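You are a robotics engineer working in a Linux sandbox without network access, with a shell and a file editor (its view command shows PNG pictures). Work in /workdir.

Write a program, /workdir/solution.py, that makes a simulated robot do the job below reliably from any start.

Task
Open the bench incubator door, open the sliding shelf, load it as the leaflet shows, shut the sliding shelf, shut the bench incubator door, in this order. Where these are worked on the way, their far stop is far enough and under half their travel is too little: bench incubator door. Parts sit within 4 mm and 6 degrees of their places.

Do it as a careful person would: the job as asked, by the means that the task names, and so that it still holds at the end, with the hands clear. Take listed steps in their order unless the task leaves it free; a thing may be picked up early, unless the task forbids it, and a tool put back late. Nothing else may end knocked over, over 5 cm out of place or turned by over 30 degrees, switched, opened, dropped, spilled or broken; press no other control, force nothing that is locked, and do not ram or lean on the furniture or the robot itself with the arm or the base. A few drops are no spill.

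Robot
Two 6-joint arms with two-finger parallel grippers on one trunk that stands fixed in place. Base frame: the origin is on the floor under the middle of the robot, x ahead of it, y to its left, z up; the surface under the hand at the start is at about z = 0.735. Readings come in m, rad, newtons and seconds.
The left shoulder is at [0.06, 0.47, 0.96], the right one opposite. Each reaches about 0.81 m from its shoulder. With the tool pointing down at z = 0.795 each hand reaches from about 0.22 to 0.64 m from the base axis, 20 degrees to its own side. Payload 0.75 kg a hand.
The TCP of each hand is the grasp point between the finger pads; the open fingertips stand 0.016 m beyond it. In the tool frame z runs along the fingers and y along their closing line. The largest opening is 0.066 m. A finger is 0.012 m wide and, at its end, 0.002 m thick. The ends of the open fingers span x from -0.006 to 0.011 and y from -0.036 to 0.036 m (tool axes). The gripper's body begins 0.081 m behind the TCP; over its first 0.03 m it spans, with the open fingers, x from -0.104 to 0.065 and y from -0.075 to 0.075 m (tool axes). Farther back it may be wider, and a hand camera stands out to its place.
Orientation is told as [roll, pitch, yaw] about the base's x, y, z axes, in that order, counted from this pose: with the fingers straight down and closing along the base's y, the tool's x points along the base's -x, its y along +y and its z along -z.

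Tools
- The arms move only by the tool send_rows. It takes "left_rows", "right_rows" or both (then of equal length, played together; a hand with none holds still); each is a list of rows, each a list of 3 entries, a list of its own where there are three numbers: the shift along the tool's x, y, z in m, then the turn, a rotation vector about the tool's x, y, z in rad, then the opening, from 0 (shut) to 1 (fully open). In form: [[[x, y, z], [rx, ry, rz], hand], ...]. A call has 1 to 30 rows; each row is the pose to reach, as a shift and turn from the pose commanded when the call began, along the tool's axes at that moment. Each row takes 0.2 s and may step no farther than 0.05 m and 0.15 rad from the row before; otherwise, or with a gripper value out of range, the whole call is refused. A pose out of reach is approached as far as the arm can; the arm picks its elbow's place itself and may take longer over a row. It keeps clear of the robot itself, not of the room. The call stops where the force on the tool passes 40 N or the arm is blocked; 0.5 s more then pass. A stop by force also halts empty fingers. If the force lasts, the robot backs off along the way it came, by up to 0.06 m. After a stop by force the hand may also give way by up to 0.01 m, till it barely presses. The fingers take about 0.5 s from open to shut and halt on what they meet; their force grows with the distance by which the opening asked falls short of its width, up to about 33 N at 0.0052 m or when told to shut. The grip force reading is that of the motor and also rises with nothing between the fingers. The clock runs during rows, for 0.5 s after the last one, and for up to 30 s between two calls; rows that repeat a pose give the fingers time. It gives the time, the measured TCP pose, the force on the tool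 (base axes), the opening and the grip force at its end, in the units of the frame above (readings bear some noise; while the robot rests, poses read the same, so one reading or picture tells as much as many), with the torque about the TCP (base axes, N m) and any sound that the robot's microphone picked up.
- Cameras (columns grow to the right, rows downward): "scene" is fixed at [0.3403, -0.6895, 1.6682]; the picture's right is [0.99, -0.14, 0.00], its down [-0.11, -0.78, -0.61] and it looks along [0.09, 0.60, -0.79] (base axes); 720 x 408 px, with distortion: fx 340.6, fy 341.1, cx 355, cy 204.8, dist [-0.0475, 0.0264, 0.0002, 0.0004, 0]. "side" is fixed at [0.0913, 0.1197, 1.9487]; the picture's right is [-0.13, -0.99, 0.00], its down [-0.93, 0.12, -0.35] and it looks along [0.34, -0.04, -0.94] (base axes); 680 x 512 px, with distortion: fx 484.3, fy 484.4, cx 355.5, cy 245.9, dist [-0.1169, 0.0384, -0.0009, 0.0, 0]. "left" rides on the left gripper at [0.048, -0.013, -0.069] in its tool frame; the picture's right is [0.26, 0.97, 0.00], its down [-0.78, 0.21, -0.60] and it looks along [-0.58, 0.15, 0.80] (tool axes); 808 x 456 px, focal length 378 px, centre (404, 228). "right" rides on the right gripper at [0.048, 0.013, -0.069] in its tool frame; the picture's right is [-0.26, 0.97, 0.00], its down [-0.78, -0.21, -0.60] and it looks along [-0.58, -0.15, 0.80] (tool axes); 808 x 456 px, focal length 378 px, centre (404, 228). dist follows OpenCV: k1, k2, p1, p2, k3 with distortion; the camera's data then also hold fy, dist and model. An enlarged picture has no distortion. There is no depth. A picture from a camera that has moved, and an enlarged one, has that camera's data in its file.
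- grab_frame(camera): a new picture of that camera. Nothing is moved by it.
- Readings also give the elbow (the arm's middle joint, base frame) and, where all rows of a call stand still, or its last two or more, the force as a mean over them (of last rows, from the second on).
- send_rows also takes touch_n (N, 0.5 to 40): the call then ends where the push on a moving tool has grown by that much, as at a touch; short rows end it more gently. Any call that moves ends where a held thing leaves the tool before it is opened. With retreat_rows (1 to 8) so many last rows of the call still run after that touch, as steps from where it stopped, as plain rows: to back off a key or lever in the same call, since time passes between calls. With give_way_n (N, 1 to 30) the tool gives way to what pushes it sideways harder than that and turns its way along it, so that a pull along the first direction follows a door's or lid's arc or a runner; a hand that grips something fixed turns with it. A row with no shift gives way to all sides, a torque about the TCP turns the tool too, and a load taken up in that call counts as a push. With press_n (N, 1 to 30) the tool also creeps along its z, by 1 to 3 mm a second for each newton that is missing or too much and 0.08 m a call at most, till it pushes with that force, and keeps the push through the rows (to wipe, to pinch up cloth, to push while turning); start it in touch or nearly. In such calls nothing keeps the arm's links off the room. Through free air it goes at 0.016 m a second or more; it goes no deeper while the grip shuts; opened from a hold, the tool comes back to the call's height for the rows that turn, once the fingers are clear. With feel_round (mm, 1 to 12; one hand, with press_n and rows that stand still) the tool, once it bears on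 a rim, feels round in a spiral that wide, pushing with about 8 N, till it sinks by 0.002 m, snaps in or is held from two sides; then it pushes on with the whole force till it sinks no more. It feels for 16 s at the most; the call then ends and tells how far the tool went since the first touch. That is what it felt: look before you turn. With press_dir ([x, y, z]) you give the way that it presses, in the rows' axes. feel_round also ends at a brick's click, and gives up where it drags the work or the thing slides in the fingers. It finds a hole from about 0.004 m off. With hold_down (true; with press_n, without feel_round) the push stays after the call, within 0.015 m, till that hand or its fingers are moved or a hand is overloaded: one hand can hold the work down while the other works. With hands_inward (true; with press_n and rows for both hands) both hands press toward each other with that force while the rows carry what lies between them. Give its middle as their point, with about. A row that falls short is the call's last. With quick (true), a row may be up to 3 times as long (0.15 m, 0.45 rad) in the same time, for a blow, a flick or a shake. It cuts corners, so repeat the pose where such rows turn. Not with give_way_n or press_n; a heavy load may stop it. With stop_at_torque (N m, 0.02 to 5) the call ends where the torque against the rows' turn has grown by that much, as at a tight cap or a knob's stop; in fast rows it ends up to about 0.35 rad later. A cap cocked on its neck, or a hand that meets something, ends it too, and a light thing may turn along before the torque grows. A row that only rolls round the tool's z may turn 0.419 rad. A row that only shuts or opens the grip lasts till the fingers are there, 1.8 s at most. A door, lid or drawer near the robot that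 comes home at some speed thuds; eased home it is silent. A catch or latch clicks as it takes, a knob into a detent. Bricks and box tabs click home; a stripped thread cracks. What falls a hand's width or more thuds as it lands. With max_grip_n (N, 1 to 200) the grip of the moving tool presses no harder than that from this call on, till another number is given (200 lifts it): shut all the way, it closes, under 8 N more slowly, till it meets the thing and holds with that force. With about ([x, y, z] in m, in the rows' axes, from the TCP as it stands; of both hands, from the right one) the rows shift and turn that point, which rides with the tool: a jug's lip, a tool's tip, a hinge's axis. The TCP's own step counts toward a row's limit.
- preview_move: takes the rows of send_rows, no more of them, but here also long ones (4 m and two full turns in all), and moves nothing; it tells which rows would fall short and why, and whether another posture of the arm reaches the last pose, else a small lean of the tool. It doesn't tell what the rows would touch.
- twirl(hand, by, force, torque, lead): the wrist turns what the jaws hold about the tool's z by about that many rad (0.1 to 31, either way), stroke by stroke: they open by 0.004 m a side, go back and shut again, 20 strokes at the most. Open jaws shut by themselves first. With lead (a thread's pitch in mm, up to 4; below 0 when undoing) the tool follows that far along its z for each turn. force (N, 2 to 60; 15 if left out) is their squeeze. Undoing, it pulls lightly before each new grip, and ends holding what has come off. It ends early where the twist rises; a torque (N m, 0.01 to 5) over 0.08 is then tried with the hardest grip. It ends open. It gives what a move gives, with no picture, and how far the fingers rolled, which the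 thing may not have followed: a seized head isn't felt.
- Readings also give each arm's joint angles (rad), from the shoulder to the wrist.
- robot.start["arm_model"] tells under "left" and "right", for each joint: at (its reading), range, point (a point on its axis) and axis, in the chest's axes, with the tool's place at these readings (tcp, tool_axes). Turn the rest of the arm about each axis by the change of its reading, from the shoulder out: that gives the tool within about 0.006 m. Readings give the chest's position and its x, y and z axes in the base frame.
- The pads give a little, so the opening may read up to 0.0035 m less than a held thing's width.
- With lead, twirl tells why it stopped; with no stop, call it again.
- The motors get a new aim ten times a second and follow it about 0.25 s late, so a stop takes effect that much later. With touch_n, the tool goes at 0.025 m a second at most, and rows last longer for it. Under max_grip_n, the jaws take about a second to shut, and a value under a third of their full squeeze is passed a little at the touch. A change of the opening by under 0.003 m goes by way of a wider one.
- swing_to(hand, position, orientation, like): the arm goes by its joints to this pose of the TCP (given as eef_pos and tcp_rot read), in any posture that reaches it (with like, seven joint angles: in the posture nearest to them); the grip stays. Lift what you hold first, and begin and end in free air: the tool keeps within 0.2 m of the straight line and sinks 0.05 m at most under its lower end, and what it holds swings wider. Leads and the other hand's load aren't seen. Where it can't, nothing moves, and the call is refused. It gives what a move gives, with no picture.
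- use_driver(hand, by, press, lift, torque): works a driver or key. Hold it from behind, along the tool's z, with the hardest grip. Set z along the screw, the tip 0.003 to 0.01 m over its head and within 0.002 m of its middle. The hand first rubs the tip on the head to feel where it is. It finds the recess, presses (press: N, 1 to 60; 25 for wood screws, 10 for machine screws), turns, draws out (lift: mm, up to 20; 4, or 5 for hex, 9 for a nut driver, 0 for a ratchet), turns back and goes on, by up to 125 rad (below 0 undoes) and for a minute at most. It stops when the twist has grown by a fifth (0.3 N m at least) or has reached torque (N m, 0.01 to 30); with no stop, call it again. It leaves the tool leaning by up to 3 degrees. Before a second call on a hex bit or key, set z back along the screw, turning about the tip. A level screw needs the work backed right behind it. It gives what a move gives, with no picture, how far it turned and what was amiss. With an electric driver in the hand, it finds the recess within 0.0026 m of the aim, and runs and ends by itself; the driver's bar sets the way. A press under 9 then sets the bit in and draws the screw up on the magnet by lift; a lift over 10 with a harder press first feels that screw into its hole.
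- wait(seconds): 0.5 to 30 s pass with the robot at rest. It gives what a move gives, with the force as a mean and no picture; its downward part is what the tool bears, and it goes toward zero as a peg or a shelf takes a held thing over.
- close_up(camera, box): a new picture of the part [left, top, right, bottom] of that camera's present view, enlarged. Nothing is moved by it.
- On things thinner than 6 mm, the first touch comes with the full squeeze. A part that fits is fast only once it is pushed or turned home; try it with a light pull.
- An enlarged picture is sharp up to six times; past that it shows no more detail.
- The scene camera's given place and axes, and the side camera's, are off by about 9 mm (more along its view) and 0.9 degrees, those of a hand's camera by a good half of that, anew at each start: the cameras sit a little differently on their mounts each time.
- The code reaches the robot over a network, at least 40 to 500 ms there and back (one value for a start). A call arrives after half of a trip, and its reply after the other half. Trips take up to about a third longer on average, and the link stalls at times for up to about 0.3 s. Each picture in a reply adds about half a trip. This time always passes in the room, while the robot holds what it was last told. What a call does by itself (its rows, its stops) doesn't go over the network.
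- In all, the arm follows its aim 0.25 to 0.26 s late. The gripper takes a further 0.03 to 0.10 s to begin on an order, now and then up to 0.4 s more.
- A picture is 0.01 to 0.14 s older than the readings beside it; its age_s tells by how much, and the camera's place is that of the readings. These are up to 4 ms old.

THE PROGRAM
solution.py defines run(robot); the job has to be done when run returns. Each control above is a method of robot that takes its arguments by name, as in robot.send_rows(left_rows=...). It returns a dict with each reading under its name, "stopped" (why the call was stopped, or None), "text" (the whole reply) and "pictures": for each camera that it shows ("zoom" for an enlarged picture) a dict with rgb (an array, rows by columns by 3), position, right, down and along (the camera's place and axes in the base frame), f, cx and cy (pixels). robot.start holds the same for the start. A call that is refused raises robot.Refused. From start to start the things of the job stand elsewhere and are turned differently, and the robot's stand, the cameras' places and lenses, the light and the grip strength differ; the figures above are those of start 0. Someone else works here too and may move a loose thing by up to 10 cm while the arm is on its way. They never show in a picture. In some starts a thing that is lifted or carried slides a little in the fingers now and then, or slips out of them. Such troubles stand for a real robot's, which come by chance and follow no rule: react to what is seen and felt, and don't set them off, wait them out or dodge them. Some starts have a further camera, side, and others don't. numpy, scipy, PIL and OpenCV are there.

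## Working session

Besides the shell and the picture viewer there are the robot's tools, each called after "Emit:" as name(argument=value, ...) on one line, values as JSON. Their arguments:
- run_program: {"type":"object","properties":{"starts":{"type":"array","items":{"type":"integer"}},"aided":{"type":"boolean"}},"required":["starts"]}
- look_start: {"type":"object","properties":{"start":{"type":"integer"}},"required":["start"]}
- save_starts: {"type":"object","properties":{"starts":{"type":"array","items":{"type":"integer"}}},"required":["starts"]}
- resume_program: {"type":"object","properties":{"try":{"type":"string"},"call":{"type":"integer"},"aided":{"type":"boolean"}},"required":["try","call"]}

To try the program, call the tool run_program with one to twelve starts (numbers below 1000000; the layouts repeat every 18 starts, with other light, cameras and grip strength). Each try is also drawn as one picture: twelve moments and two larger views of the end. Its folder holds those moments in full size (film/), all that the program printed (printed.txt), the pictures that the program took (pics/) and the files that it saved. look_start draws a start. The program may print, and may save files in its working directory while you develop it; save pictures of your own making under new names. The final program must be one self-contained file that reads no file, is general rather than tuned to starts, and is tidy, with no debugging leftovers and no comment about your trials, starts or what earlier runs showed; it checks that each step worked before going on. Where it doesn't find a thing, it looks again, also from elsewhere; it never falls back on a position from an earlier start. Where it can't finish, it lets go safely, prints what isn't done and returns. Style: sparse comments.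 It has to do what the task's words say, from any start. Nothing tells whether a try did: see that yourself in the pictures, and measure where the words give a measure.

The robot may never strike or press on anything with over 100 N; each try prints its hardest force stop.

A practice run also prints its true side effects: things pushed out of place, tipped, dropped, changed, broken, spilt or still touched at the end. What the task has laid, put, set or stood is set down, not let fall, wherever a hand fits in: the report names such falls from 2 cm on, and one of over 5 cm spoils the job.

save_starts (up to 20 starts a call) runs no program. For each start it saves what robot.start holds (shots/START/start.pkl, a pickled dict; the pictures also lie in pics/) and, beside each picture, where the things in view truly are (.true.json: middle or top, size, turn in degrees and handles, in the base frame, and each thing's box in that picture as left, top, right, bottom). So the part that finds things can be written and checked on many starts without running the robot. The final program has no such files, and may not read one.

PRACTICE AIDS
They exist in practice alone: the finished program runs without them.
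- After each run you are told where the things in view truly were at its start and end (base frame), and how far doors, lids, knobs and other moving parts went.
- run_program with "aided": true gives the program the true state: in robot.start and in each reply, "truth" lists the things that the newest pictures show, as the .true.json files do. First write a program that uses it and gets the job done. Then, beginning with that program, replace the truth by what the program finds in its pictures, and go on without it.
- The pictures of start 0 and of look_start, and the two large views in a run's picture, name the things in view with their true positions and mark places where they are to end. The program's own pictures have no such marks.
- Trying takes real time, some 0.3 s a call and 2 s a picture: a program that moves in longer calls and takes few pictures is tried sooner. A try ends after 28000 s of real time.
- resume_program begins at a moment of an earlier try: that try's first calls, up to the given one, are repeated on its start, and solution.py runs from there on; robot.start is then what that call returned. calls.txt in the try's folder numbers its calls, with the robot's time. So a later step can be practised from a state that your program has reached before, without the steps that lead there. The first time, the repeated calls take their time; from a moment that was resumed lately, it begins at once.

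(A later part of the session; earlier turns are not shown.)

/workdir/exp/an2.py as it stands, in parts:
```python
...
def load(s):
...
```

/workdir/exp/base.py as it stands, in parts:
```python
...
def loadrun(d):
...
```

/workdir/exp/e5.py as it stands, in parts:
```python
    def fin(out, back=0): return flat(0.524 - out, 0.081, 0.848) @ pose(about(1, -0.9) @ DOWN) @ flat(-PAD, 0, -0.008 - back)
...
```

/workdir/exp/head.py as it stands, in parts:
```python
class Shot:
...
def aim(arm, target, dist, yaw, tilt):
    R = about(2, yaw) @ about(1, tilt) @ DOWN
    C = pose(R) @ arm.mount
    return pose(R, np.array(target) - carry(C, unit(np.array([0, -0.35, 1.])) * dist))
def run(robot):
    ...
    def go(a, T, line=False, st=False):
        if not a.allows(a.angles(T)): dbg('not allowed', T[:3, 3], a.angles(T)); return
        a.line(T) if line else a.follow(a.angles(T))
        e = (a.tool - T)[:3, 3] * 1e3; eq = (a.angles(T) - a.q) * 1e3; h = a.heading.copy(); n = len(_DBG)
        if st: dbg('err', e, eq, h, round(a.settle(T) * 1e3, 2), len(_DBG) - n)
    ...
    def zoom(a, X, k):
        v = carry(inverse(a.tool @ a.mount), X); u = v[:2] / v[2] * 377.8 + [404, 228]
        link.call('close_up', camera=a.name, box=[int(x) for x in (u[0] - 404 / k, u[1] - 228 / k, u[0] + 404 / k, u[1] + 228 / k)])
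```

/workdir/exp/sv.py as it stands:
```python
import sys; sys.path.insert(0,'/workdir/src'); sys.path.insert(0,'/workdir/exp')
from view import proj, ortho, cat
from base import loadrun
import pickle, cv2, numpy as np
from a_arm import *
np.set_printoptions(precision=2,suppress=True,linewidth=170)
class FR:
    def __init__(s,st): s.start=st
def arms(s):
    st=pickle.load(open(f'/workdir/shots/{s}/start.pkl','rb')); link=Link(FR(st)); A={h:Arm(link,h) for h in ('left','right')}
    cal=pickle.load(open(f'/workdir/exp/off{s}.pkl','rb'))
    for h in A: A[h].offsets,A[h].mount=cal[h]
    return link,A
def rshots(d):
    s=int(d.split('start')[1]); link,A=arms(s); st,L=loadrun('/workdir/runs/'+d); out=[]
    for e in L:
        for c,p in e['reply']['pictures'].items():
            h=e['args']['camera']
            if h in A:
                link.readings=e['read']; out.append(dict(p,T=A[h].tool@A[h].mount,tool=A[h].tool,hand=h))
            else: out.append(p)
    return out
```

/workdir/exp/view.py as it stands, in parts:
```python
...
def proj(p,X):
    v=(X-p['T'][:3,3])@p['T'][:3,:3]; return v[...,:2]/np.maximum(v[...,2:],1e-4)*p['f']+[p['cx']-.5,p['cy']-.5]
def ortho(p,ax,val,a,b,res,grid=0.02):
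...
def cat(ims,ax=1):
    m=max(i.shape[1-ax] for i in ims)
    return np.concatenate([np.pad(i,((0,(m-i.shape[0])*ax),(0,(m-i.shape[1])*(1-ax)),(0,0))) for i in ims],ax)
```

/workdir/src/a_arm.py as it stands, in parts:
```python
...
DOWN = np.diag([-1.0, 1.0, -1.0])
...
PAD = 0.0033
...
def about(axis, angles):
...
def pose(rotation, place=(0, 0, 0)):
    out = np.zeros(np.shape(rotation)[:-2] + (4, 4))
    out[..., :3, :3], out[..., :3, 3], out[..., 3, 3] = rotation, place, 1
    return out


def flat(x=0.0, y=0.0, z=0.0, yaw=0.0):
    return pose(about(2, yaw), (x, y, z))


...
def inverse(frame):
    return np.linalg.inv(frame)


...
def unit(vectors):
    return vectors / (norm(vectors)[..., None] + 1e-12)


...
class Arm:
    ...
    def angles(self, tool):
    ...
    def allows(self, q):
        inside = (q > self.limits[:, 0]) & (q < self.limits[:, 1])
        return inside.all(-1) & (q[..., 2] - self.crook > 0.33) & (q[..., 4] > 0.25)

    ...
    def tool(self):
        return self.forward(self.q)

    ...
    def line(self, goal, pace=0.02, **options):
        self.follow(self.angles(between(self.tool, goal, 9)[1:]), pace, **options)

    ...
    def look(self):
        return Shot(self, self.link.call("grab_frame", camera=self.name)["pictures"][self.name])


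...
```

View /workdir/v/a.png

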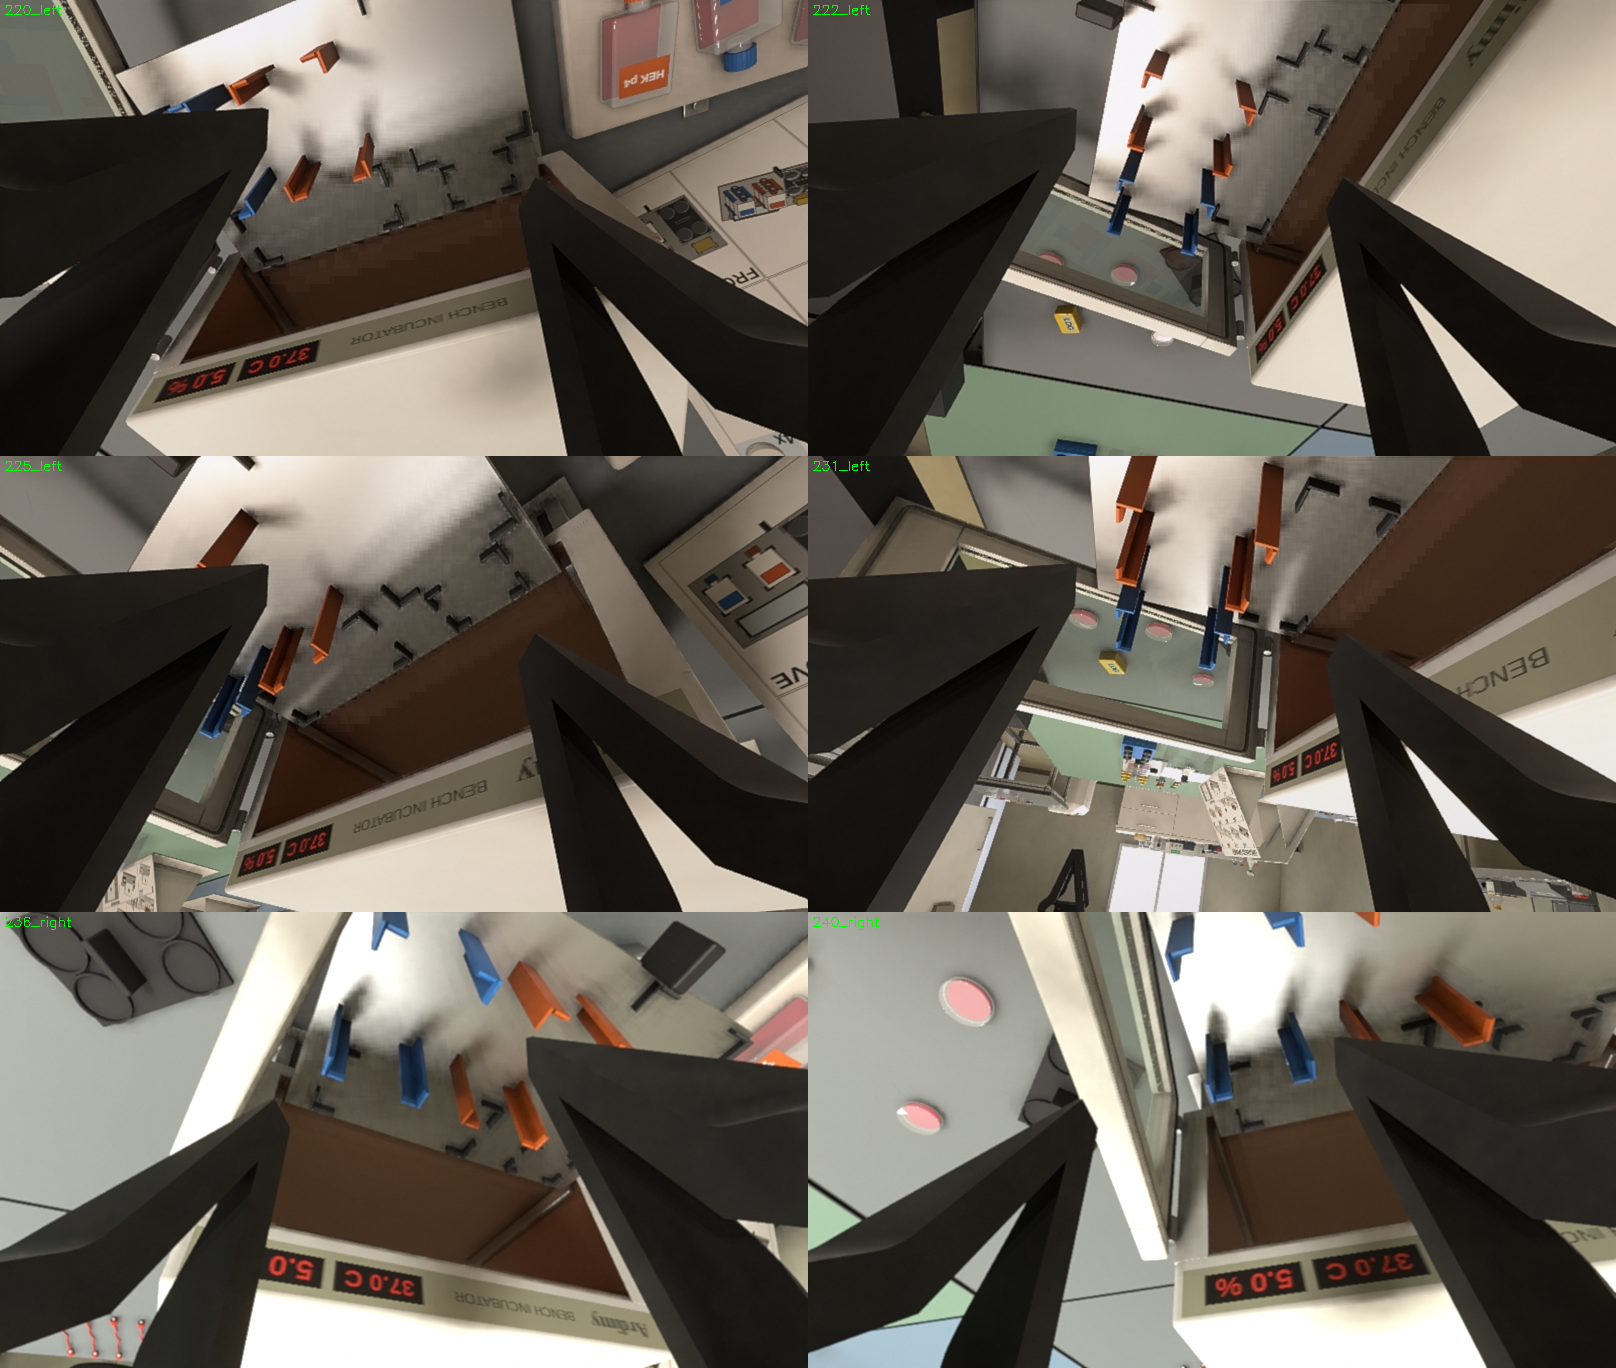

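```bash
cd /workdir/exp; python3 - <<'E'
from sv import *
S=[s for s in rshots('009_start4') if 'T' in s]
print(len(S))
# deck frame
D=flat(0.632-0.2032,0.05,0.823)
for s in S: s['T']=inverse(D)@s['T']
pickle.dump(S[2:],open('deck.pkl','wb'))
ims=[ortho(S[k],2,0.0,(0.14,-0.14),(0.10,-0.12),0.00035,0.02) for k in (2,3,5,6)]
cv2.imwrite('../v/a.png',cat([cat(ims[:2]),cat(ims[2:])],0))
E
```

```text
12
```

View /workdir/v/a.png

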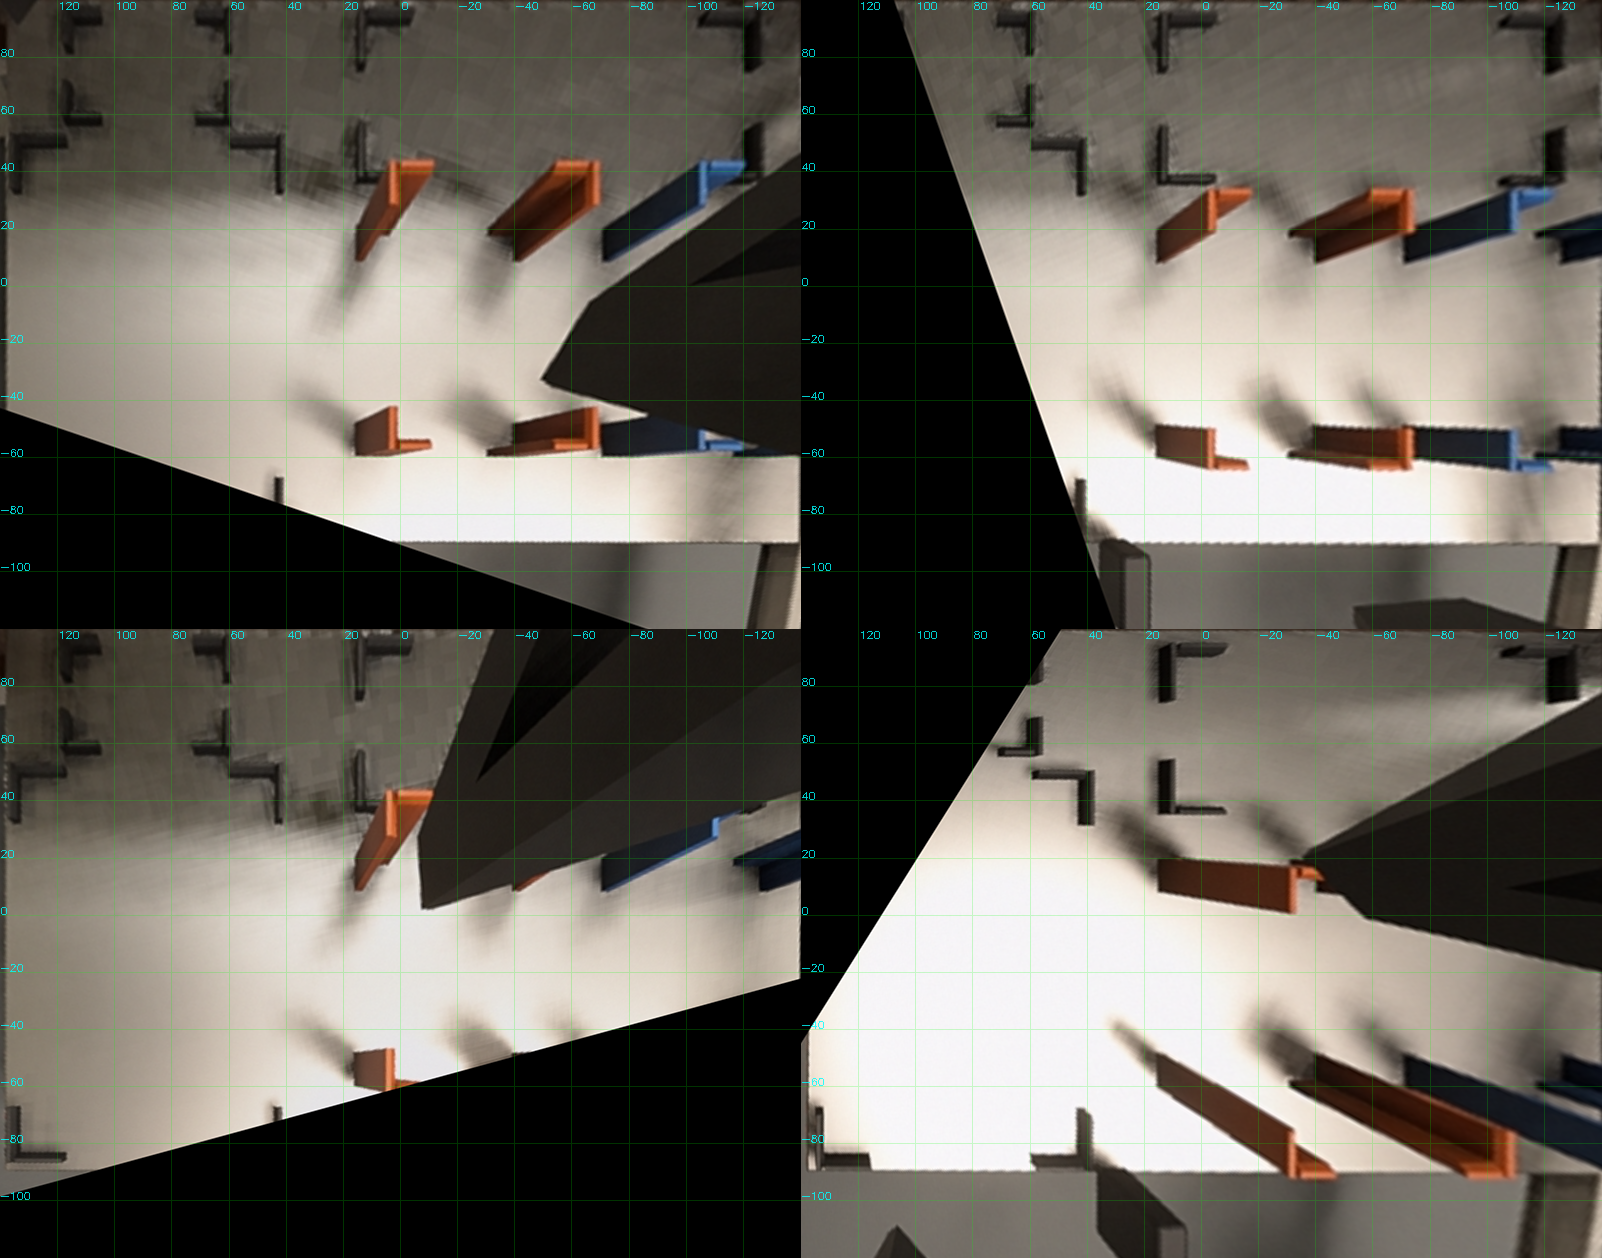

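```bash
cd /workdir
cat > exp/e6.py <<'E'
    R.opening = 0.05
    X = np.array([0.33, -0.17, 1.0])
    go(R, flat(*X) @ pose(DOWN))
    for h, yaws in ((0.085, (0, np.pi / 2, np.pi * .999, -np.pi / 2, -np.pi / 4)), (0.17, (0, np.pi / 2))):
        go(L, aim(L, X + [0, 0, h], 0.3, -1.57 + 0.2, -1.15))
        for yaw in yaws:
            go(R, flat(*X, yaw) @ pose(DOWN)); L.look(); zoom(L, X + [0, 0, h - 0.02], 2.2)
    go(L, aim(L, X + [0, 0, .085], 0.3, -1.57 + 0.2, -1.15))
    go(R, flat(0.33, -0.12, 1.08, np.pi / 2) @ pose(about(1, -1.5) @ DOWN)); L.look(); zoom(L, X + [0, 0, .11], 1.8)
E
cat src/a_arm.py exp/head.py exp/e6.py src/z_dev.py | sed 's/box=\[int(x) for x in (u\[0\] - 404/box=[int(x) for u in [np.clip(u, [404 \/ k + 1, 228 \/ k + 1], [807 - 404 \/ k, 455 - 228 \/ k])] for x in (u[0] - 404/; s/\[0, -0.35, 1.\]/[0, -0.25, 1.]/' > solution.py
cd exp; python3 - <<'E'
from sv import *
link,A=arms(4); L,R=A['left'],A['right']
exec(open('head.py').read().split('def run')[0].replace('-0.35','-0.25'))
X = np.array([0.33, -0.17, 1.0])
for h in (.085,.17):
    T=aim(L, X + [0, 0, h], 0.3, -1.57 + 0.2, -1.15); print(T[:3,3],(T@L.mount)[:3,3],L.angles(T),L.allows(L.angles(T)))
for yaw in (0, np.pi / 2, np.pi * .999, -np.pi / 2): print(R.angles(flat(*X, yaw) @ pose(DOWN)))
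print(R.angles(flat(0.33, -0.12, 1.08, np.pi / 2) @ pose(about(1, -1.5) @ DOWN)))
E
```

```text
[0.27 0.04 1.11] [0.24 0.12 1.09] [-0.97 -0.15  1.98 -1.1   0.41  1.23] True
[0.27 0.04 1.19] [0.24 0.12 1.18] [-0.97 -0.18  1.72 -0.69  0.59  0.77] True
[0.84 0.16 1.56 0.   1.42 0.84]
[ 0.84  0.16  1.56  0.    1.42 -0.73]
[ 0.84  0.16  1.56  0.    1.42 -2.3 ]
[0.84 0.16 1.56 0.   1.42 2.41]
[ 0.51 -0.    2.16  1.81  1.11 -2.19]
```

Emit:
resume_program(try="009_start4", call=208, aided=true)

```text
start 4: the program ran to its end; ended at 396 s after 31 calls; force stops 0; side effects: bi door is still touched; picture: runs/010_start4/film.png
truly, at the start (base frame, m): bench incubator door middle [0.498, 0.061, 0.871], turned to 0.0 degrees (shut 0.0, open 150.0); sliding shelf middle [0.628, 0.047, 0.824], slid to 0.0 (shut 0.0, open 0.235); orange-capped flask middle [0.328, 0.451, 0.772], turned -90.0 degrees; blue-capped flask middle [0.324, 0.371, 0.772], turned -94.0 degrees; orange-capped flask middle [0.324, 0.285, 0.772], turned -88.0 degrees; blue-capped flask middle [0.452, 0.455, 0.772], turned -92.0 degrees; blue-capped flask middle [0.45, 0.372, 0.772], turned 99.0 degrees; orange-capped flask middle [0.449, 0.295, 0.772], turned -93.0 degrees; dish carrier middle [0.505, -0.228, 0.752], turned 42.0 degrees; small culture dish middle [0.352, -0.025, 0.741], turned -68.0 degrees; small culture dish middle [0.411, -0.348, 0.741], turned -27.0 degrees; small culture dish middle [0.288, -0.282, 0.741], turned -40.0 degrees; small culture dish middle [0.486, -0.395, 0.741], turned 15.0 degrees; wick pan middle [0.383, 0.086, 0.747], turned -58.0 degrees; temperature logger middle [0.329, -0.396, 0.745], turned -68.0 degrees
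truly, at the end (base frame, m): bench incubator door middle [0.326, -0.097, 0.871], turned to 80.1 degrees (shut 0.0, open 150.0); sliding shelf middle [0.425, 0.047, 0.824], slid to 0.2031 (shut 0.0, open 0.235); deck of the sliding shelf top [0.429, 0.05, 0.823], turned -90.0 degrees; orange-capped flask middle [0.328, 0.451, 0.772], turned -90.0 degrees; blue-capped flask middle [0.324, 0.371, 0.772], turned -94.0 degrees; orange-capped flask middle [0.324, 0.285, 0.772], turned -88.0 degrees; blue-capped flask middle [0.452, 0.455, 0.772], turned -92.0 degrees; blue-capped flask middle [0.45, 0.372, 0.772], turned 99.0 degrees; orange-capped flask middle [0.449, 0.295, 0.772], turned -93.0 degrees; dish carrier middle [0.505, -0.228, 0.752], turned 42.0 degrees; small culture dish middle [0.352, -0.025, 0.741], turned -68.0 degrees; small culture dish middle [0.394, -0.268, 0.741], turned -15.0 degrees; small culture dish middle [0.288, -0.282, 0.741], turned -40.0 degrees; small culture dish middle [0.486, -0.395, 0.741], turned 15.0 degrees; wick pan middle [0.383, 0.086, 0.747], turned -58.0 degrees; temperature logger middle [0.329, -0.396, 0.745], turned -68.0 degrees
truly, parts that move: bench incubator door turns from 0 (shut) to 150 (open) degrees: 0 at the start, 0 to 80.1 on the way, 80.1 at the end; sliding shelf slides from 0 (shut) to 235 (open) mm: 0 at the start, 0 to 203.4 on the way, 203.1 at the end
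```

```bash
cd /workdir/exp; cat ../runs/010_start4/dbg.txt | cut -c1-200; python3 - <<'E'
from sv import *
link,A=arms(4); st,L=loadrun('../runs/010_start4'); S=[]
for e in L:
    for c,p in e['reply']['pictures'].items():
        link.readings=e['read']; T=inverse(A['right'].tool)@A['left'].tool@A['left'].mount
        g=(255*(p['rgb']/255.)**0.5).astype(np.uint8)
        S.append(dict(p,T=T,rgb=g)); print(c,T[:3,3]*1e3,A['right'].gap)
pickle.dump(S,open('grip.pkl','wb'))
ims=[ortho(S[k],ax,0.0,(-0.13,0.13),(-0.26,0.03),0.0005,0.02) for k,ax in ((0,1),(2,0),(4,1),(6,0),(10,1),(12,0))]
cv2.imwrite('../v/a.png',cat([cat(ims[:3]),cat(ims[3:])],0))
E
```

```text
[31 p15] cpu 0.890901579
left [ 90.58 285.82 -92.51] 0.0497
zoom [ 90.58 285.82 -92.51] 0.0497
left [-287.93   90.43  -91.11] 0.0497
zoom [-287.93   90.43  -91.11] 0.0497
left [ -90.95 -284.73  -90.17] 0.0497
zoom [ -90.95 -284.73  -90.17] 0.0497
left [286.8  -91.66 -88.01] 0.0497
zoom [286.8  -91.66 -88.01] 0.0497
left [265.62 137.49 -90.11] 0.0497
zoom [265.62 137.49 -90.11] 0.0497
left [  89.24  287.5  -179.97] 0.0497
zoom [  89.24  287.5  -179.97] 0.0497
left [-284.95   88.08 -182.44] 0.0497
zoom [-284.95   88.08 -182.44] 0.0497
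left [-29.9   91.61 232.74] 0.0497
zoom [-29.9   91.61 232.74] 0.0497
```

View /workdir/v/a.png

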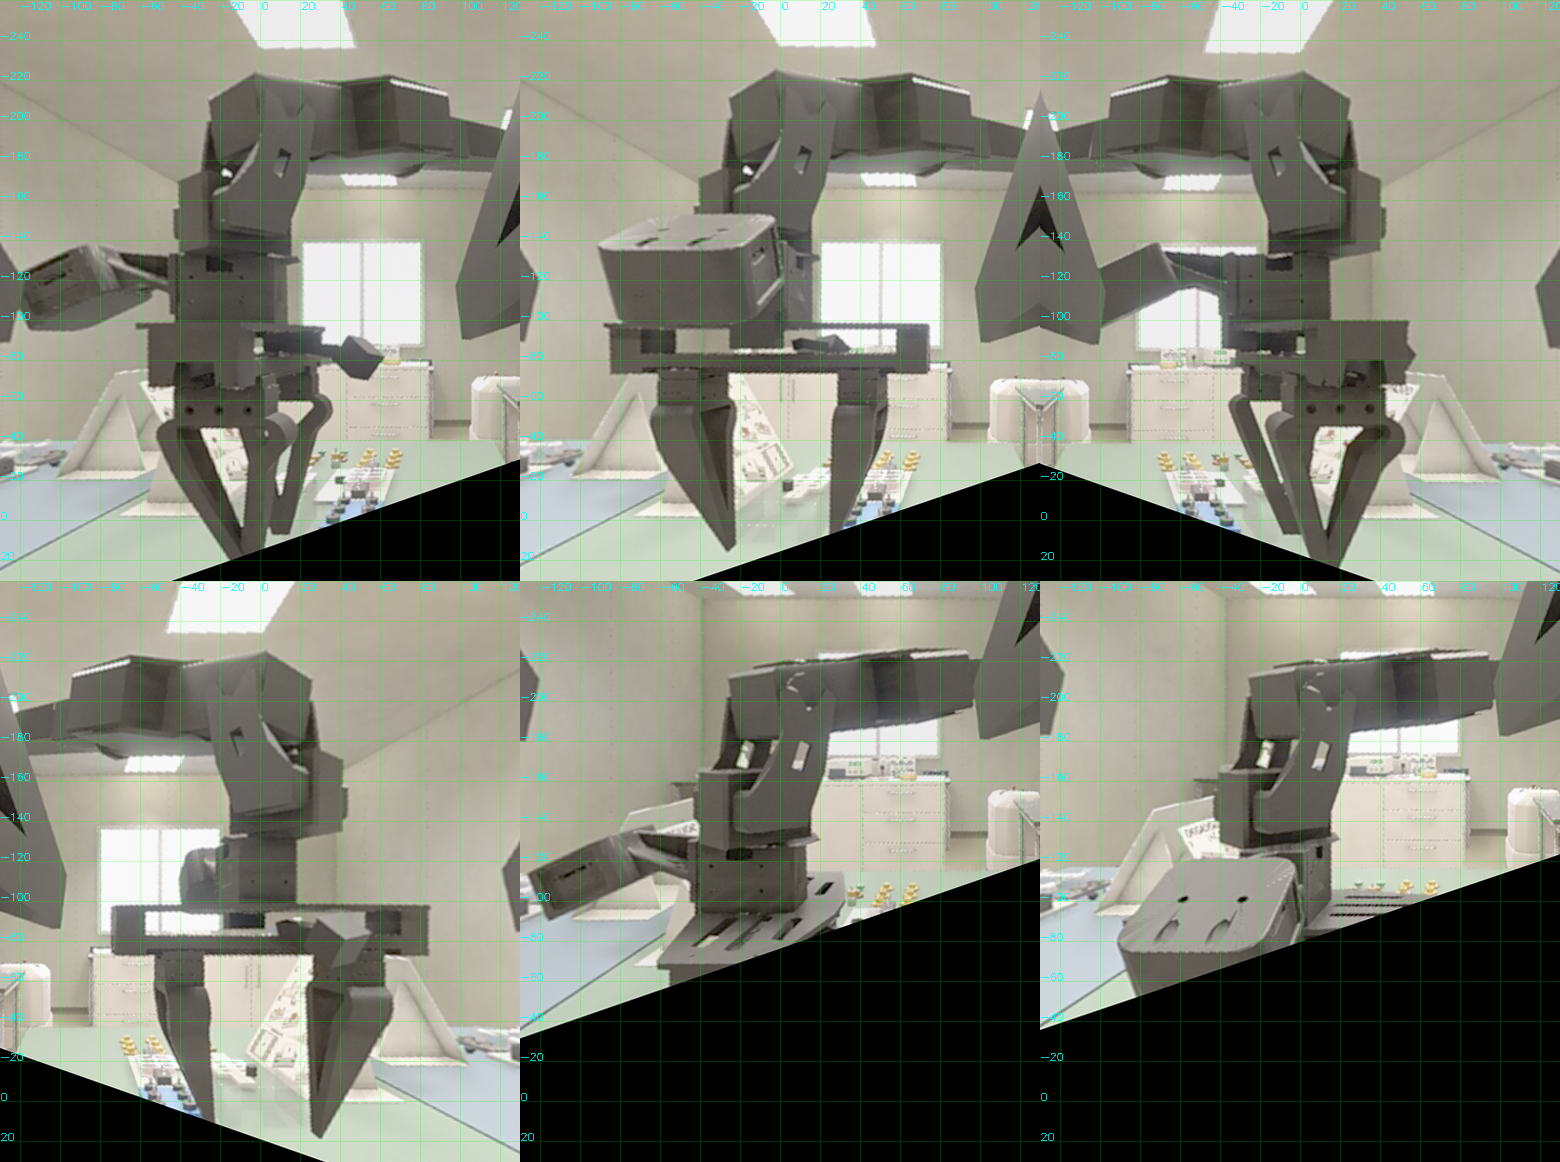

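```bash
cd /workdir/exp; cat > gm.py <<'E'
from sv import *
S=pickle.load(open('grip.pkl','rb'))
def loft(secs):
    R=[np.array([[x0,y0,z],[x1,y0,z],[x1,y1,z],[x0,y1,z]],float) for z,x0,x1,y0,y1 in secs]; E=[]
    for r in R: E+=[(r[i],r[(i+1)%4]) for i in range(4)]
    for a,b in zip(R,R[1:]): E+=[(a[i],b[i]) for i in range(4)]
    return np.array(E)
f=loft([(16.4,-1.7,8.5,0,2),(-46,-22,29,0,26),(-60,-17,24,0,26),(-61,-17,24,0,23),(-75,-17,24,0,23)])+[0,24.85,0]
parts=[f,f*[1,-1,1],loft([(-75,-20,26,-75,75),(-97.5,-28,28,-75,75)]),loft([(-97,-38,14,-15,15),(-133,-38,14,-15,15)]),loft([(-88,-116,-63,-22,22),(-138,-116,-63,-22,22)]),loft([(-68,42,65,3,26),(-91,42,65,3,26)])]
ims=[]
for k in (1,3,5,7,9,15):
    p=S[k]; im=p['rgb'][...,::-1].copy()
    for P in parts:
        for a,b in proj(p,P/1e3): cv2.line(im,tuple((a*16).astype(int)),tuple((b*16).astype(int)),(0,255,0),1,cv2.LINE_AA,4)
    ims.append(cv2.resize(im[::-1,::-1],(808,456),interpolation=cv2.INTER_AREA))
cv2.imwrite('../v/a.png',cat([cat(ims[:2]),cat(ims[2:4]),cat(ims[4:])],0))
E
python3 gm.py
```

```text
(no output)
```

View /workdir/v/a.png

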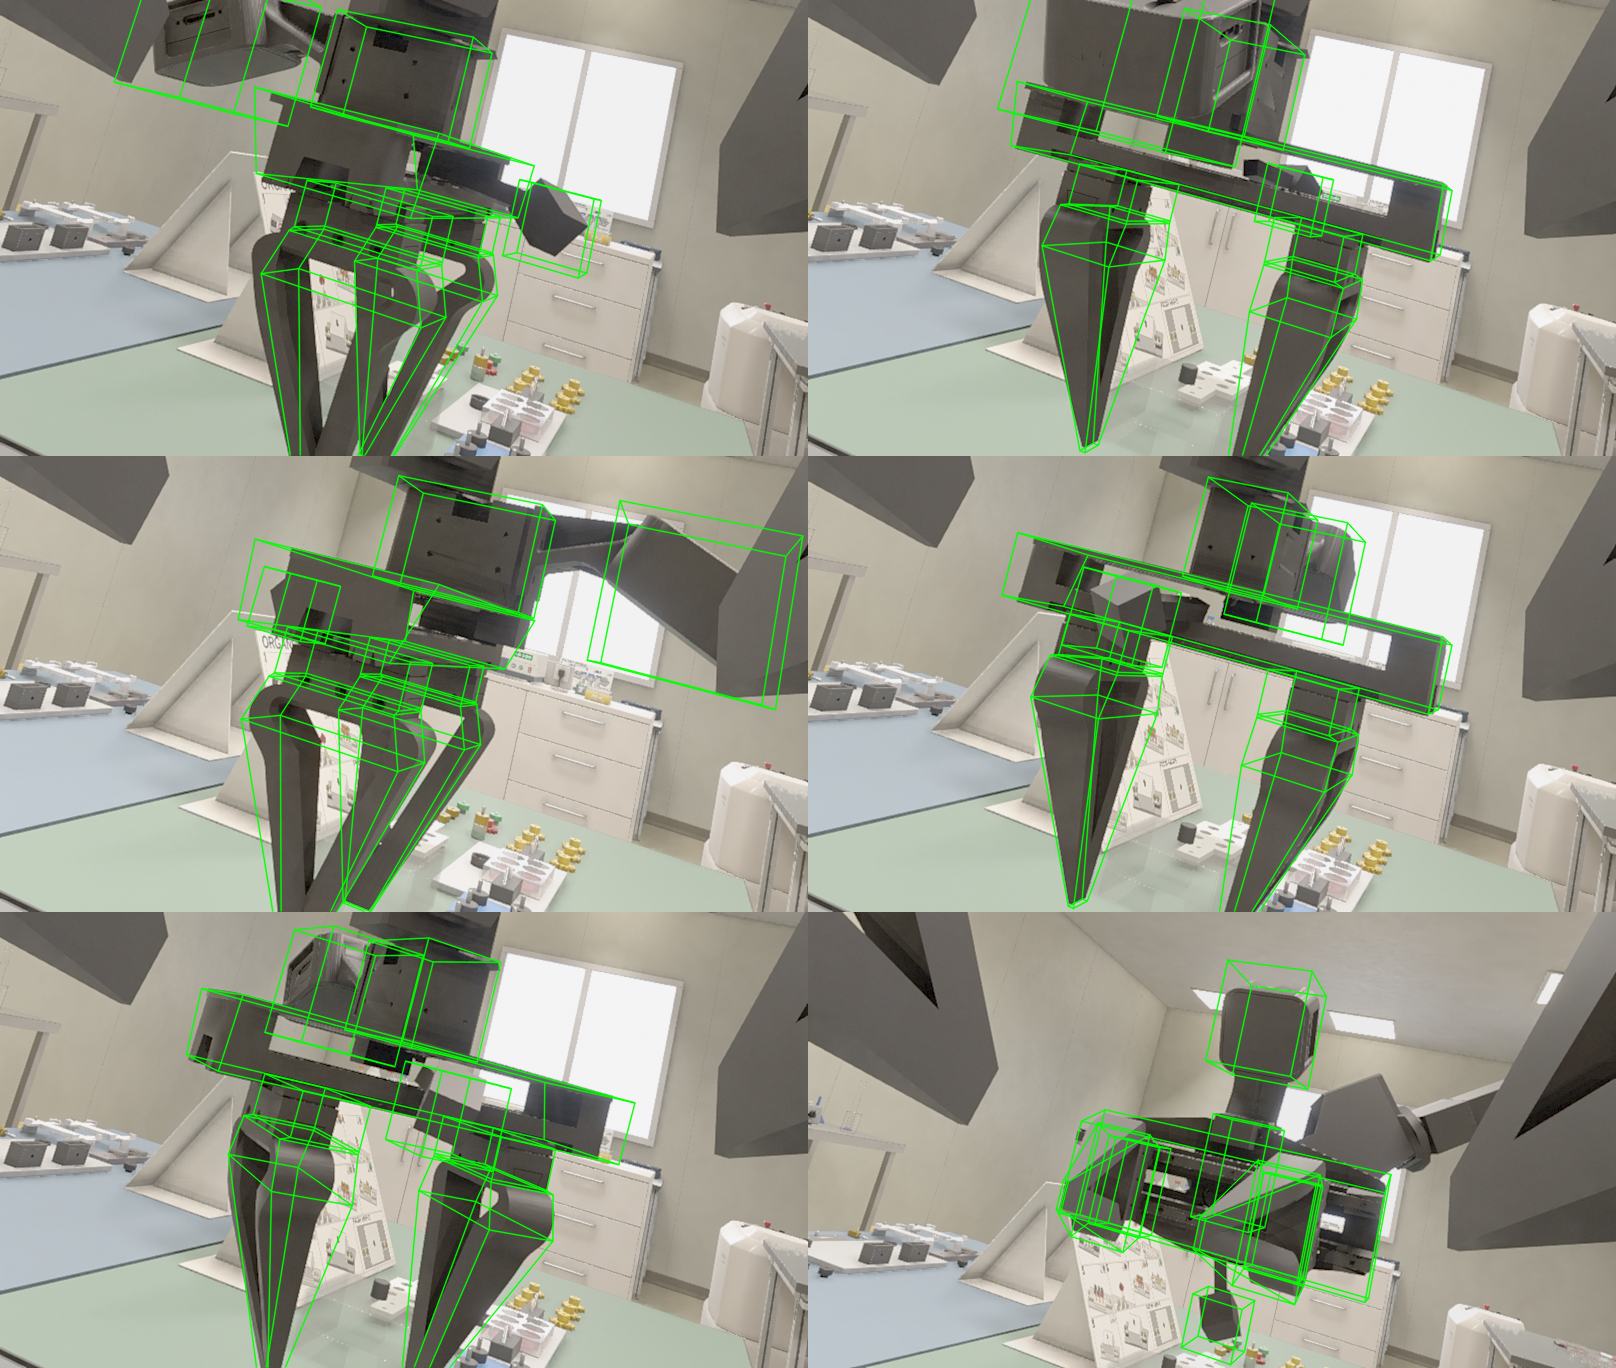

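```bash
cd /workdir; cd exp; python3 - <<'E'
from sv import *
S=[s for s in rshots('006_start4') if 'T' in s]
def crop(p,X,r,size=400):
    c=p['T'][:3,3]; z=unit(np.array(X)-c); x=unit(np.cross(z,[0,0,1.])); y=np.cross(z,x)
    g=np.linspace(-r,r,size); P=np.array(X)+g[None,:,None]*x+g[:,None,None]*y
    u=proj(p,P).astype(np.float32); return cv2.remap(p['rgb'],u[...,0],u[...,1],cv2.INTER_CUBIC)[...,::-1]
ims=[crop(S[k],X,r) for k,X,r in ((0,(.383,.086,.75),.075),(1,(.383,.086,.75),.075),(2,(.383,.086,.75),.075),(6,(.329,-.396,.745),.04),(3,(.324,.285,.772),.06),(4,(.324,.285,.772),.06),(4,(.324,.371,.772),.06),(3,(.449,.295,.772),.06),(8,(.394,-.268,.741),.03),(10,(.505,-.228,.745),.08),(11,(.505,-.228,.745),.08),(12,(.505,-.228,.745),.08))]
cv2.imwrite('../v/a.png',cat([cat(ims[:4]),cat(ims[4:8]),cat(ims[8:])],0))
E
```

```text
(no output)
```

View /workdir/v/a.png

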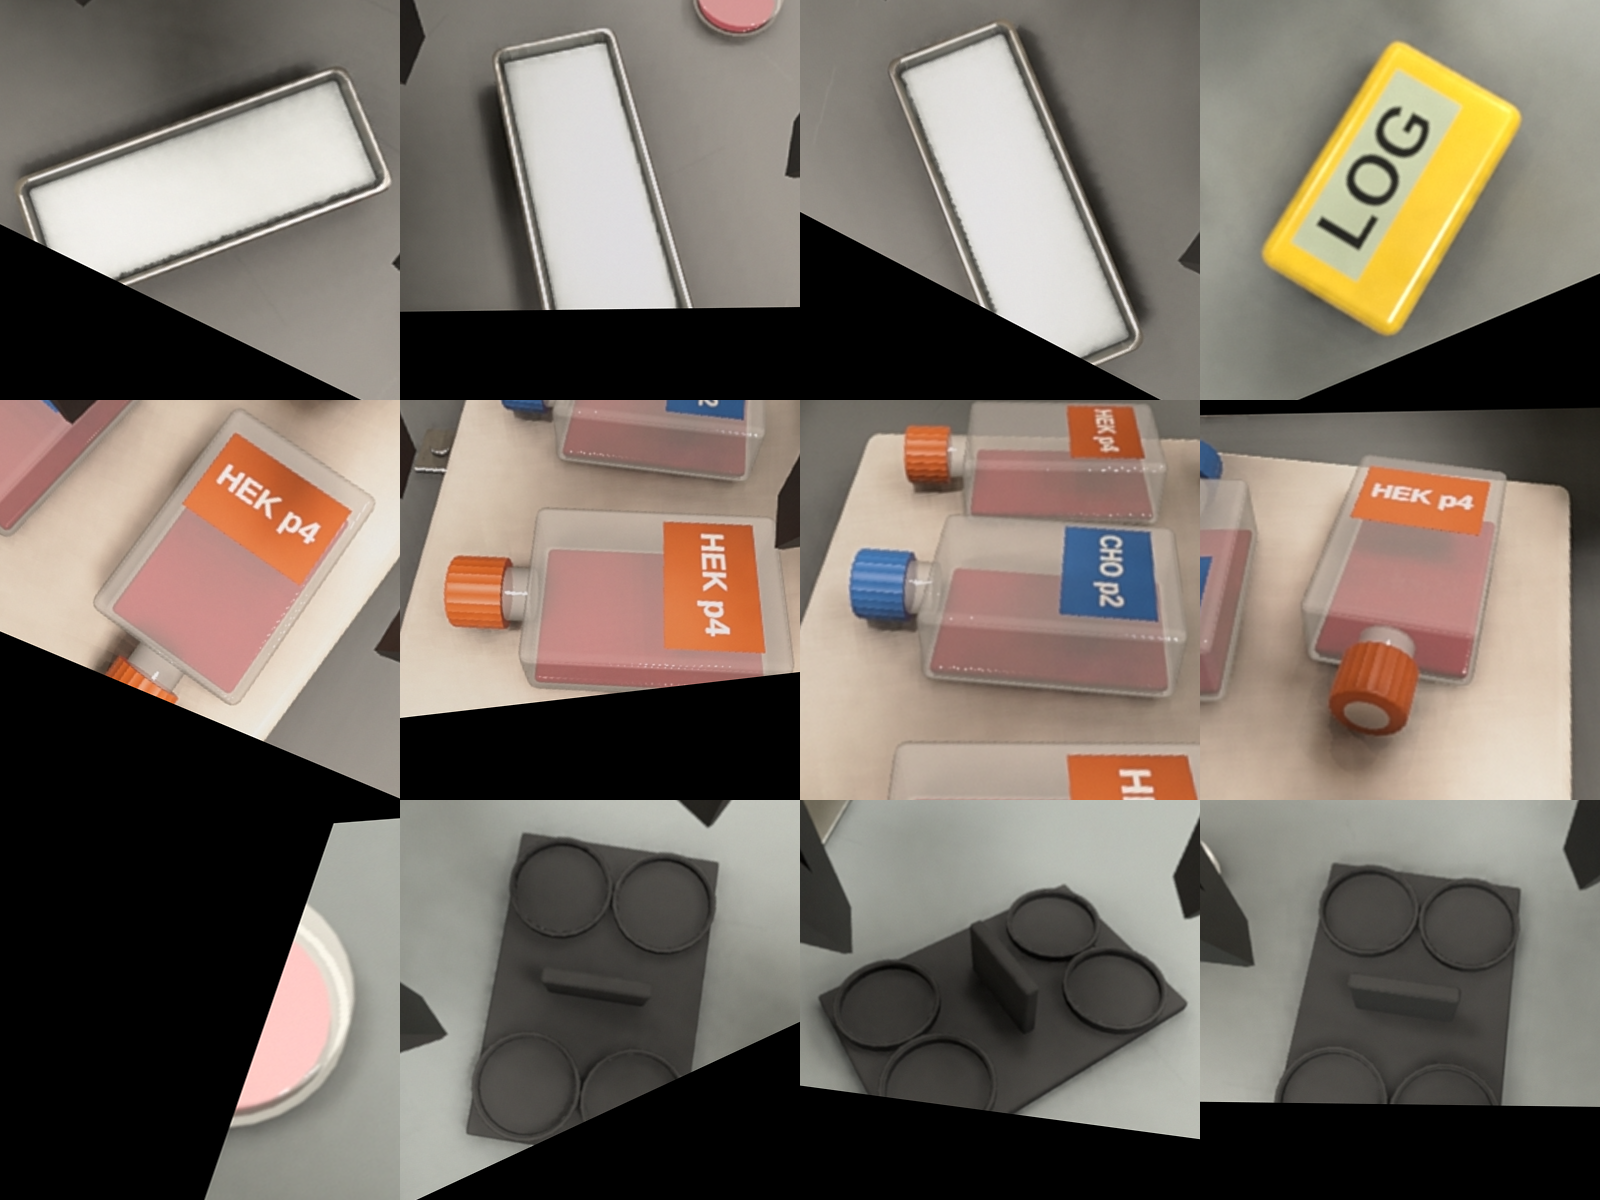

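```bash
cd /workdir/exp; python3 - <<'E'
from sv import *
S=[s for s in rshots('006_start4') if 'T' in s]
def o(k,F,ax,val,a,b,res,gam=1): 
    return ortho(dict(S[k],T=inverse(F)@S[k]['T'],rgb=(255*(S[k]['rgb']/255.)**gam).astype(np.uint8)),ax,val,a,b,res,0.01)
r=np.radians
P=flat(.383,.086,.735,r(-58)); F=flat(.324,.285,.759,r(-88+90)); C=flat(.505,-.228,.735,r(42+90)); G=flat(.329,-.396,.735,r(-68))
row1=[o(0,P,2,.024,(.035,-.035),(.075,-.075),.00025),o(2,P,2,.024,(.035,-.035),(.075,-.075),.00025),o(10,C,2,.004,(.05,-.05),(.075,-.075),.00025,.6),o(11,C,2,.004,(.05,-.05),(.075,-.075),.00025,.6),o(10,C,2,.034,(.03,-.03),(.075,-.075),.00025,.6)]
row2=[o(4,F,2,.026,(.035,-.035),(.055,-.055),.00025),o(3,F,2,.026,(.035,-.035),(.055,-.055),.00025),o(4,F,2,.013,(.035,-.035),(.055,-.055),.00025),o(5,F,2,.013,(.035,-.035),(.055,-.055),.00025),o(6,G,2,.02,(.025,-.025),(.035,-.035),.0002),o(7,G,2,.02,(.025,-.025),(.035,-.035),.0002)]
cv2.imwrite('../v/a.png',cat([cat(row1),cat(row2)],0))
for k,Fr in ((0,P),(2,P),(10,C),(11,C),(4,F),(3,F),(5,F),(6,G),(7,G)): print(k,(inverse(Fr)@S[k]['T'])[:3,3]*1e3)
E
```

```text
0 [ -9.22 -24.97 223.84]
2 [ 20.91  -8.39 218.83]
10 [ 24.09   3.74 203.17]
11 [ 60.99  95.17 170.3 ]
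4 [  3.43 -72.08 152.49]
3 [-15.52 -10.99 169.91]
5 [-11.9   -0.51 169.8 ]
6 [-13.88  -8.34 143.49]
7 [ 50.83 -36.28 128.65]
```

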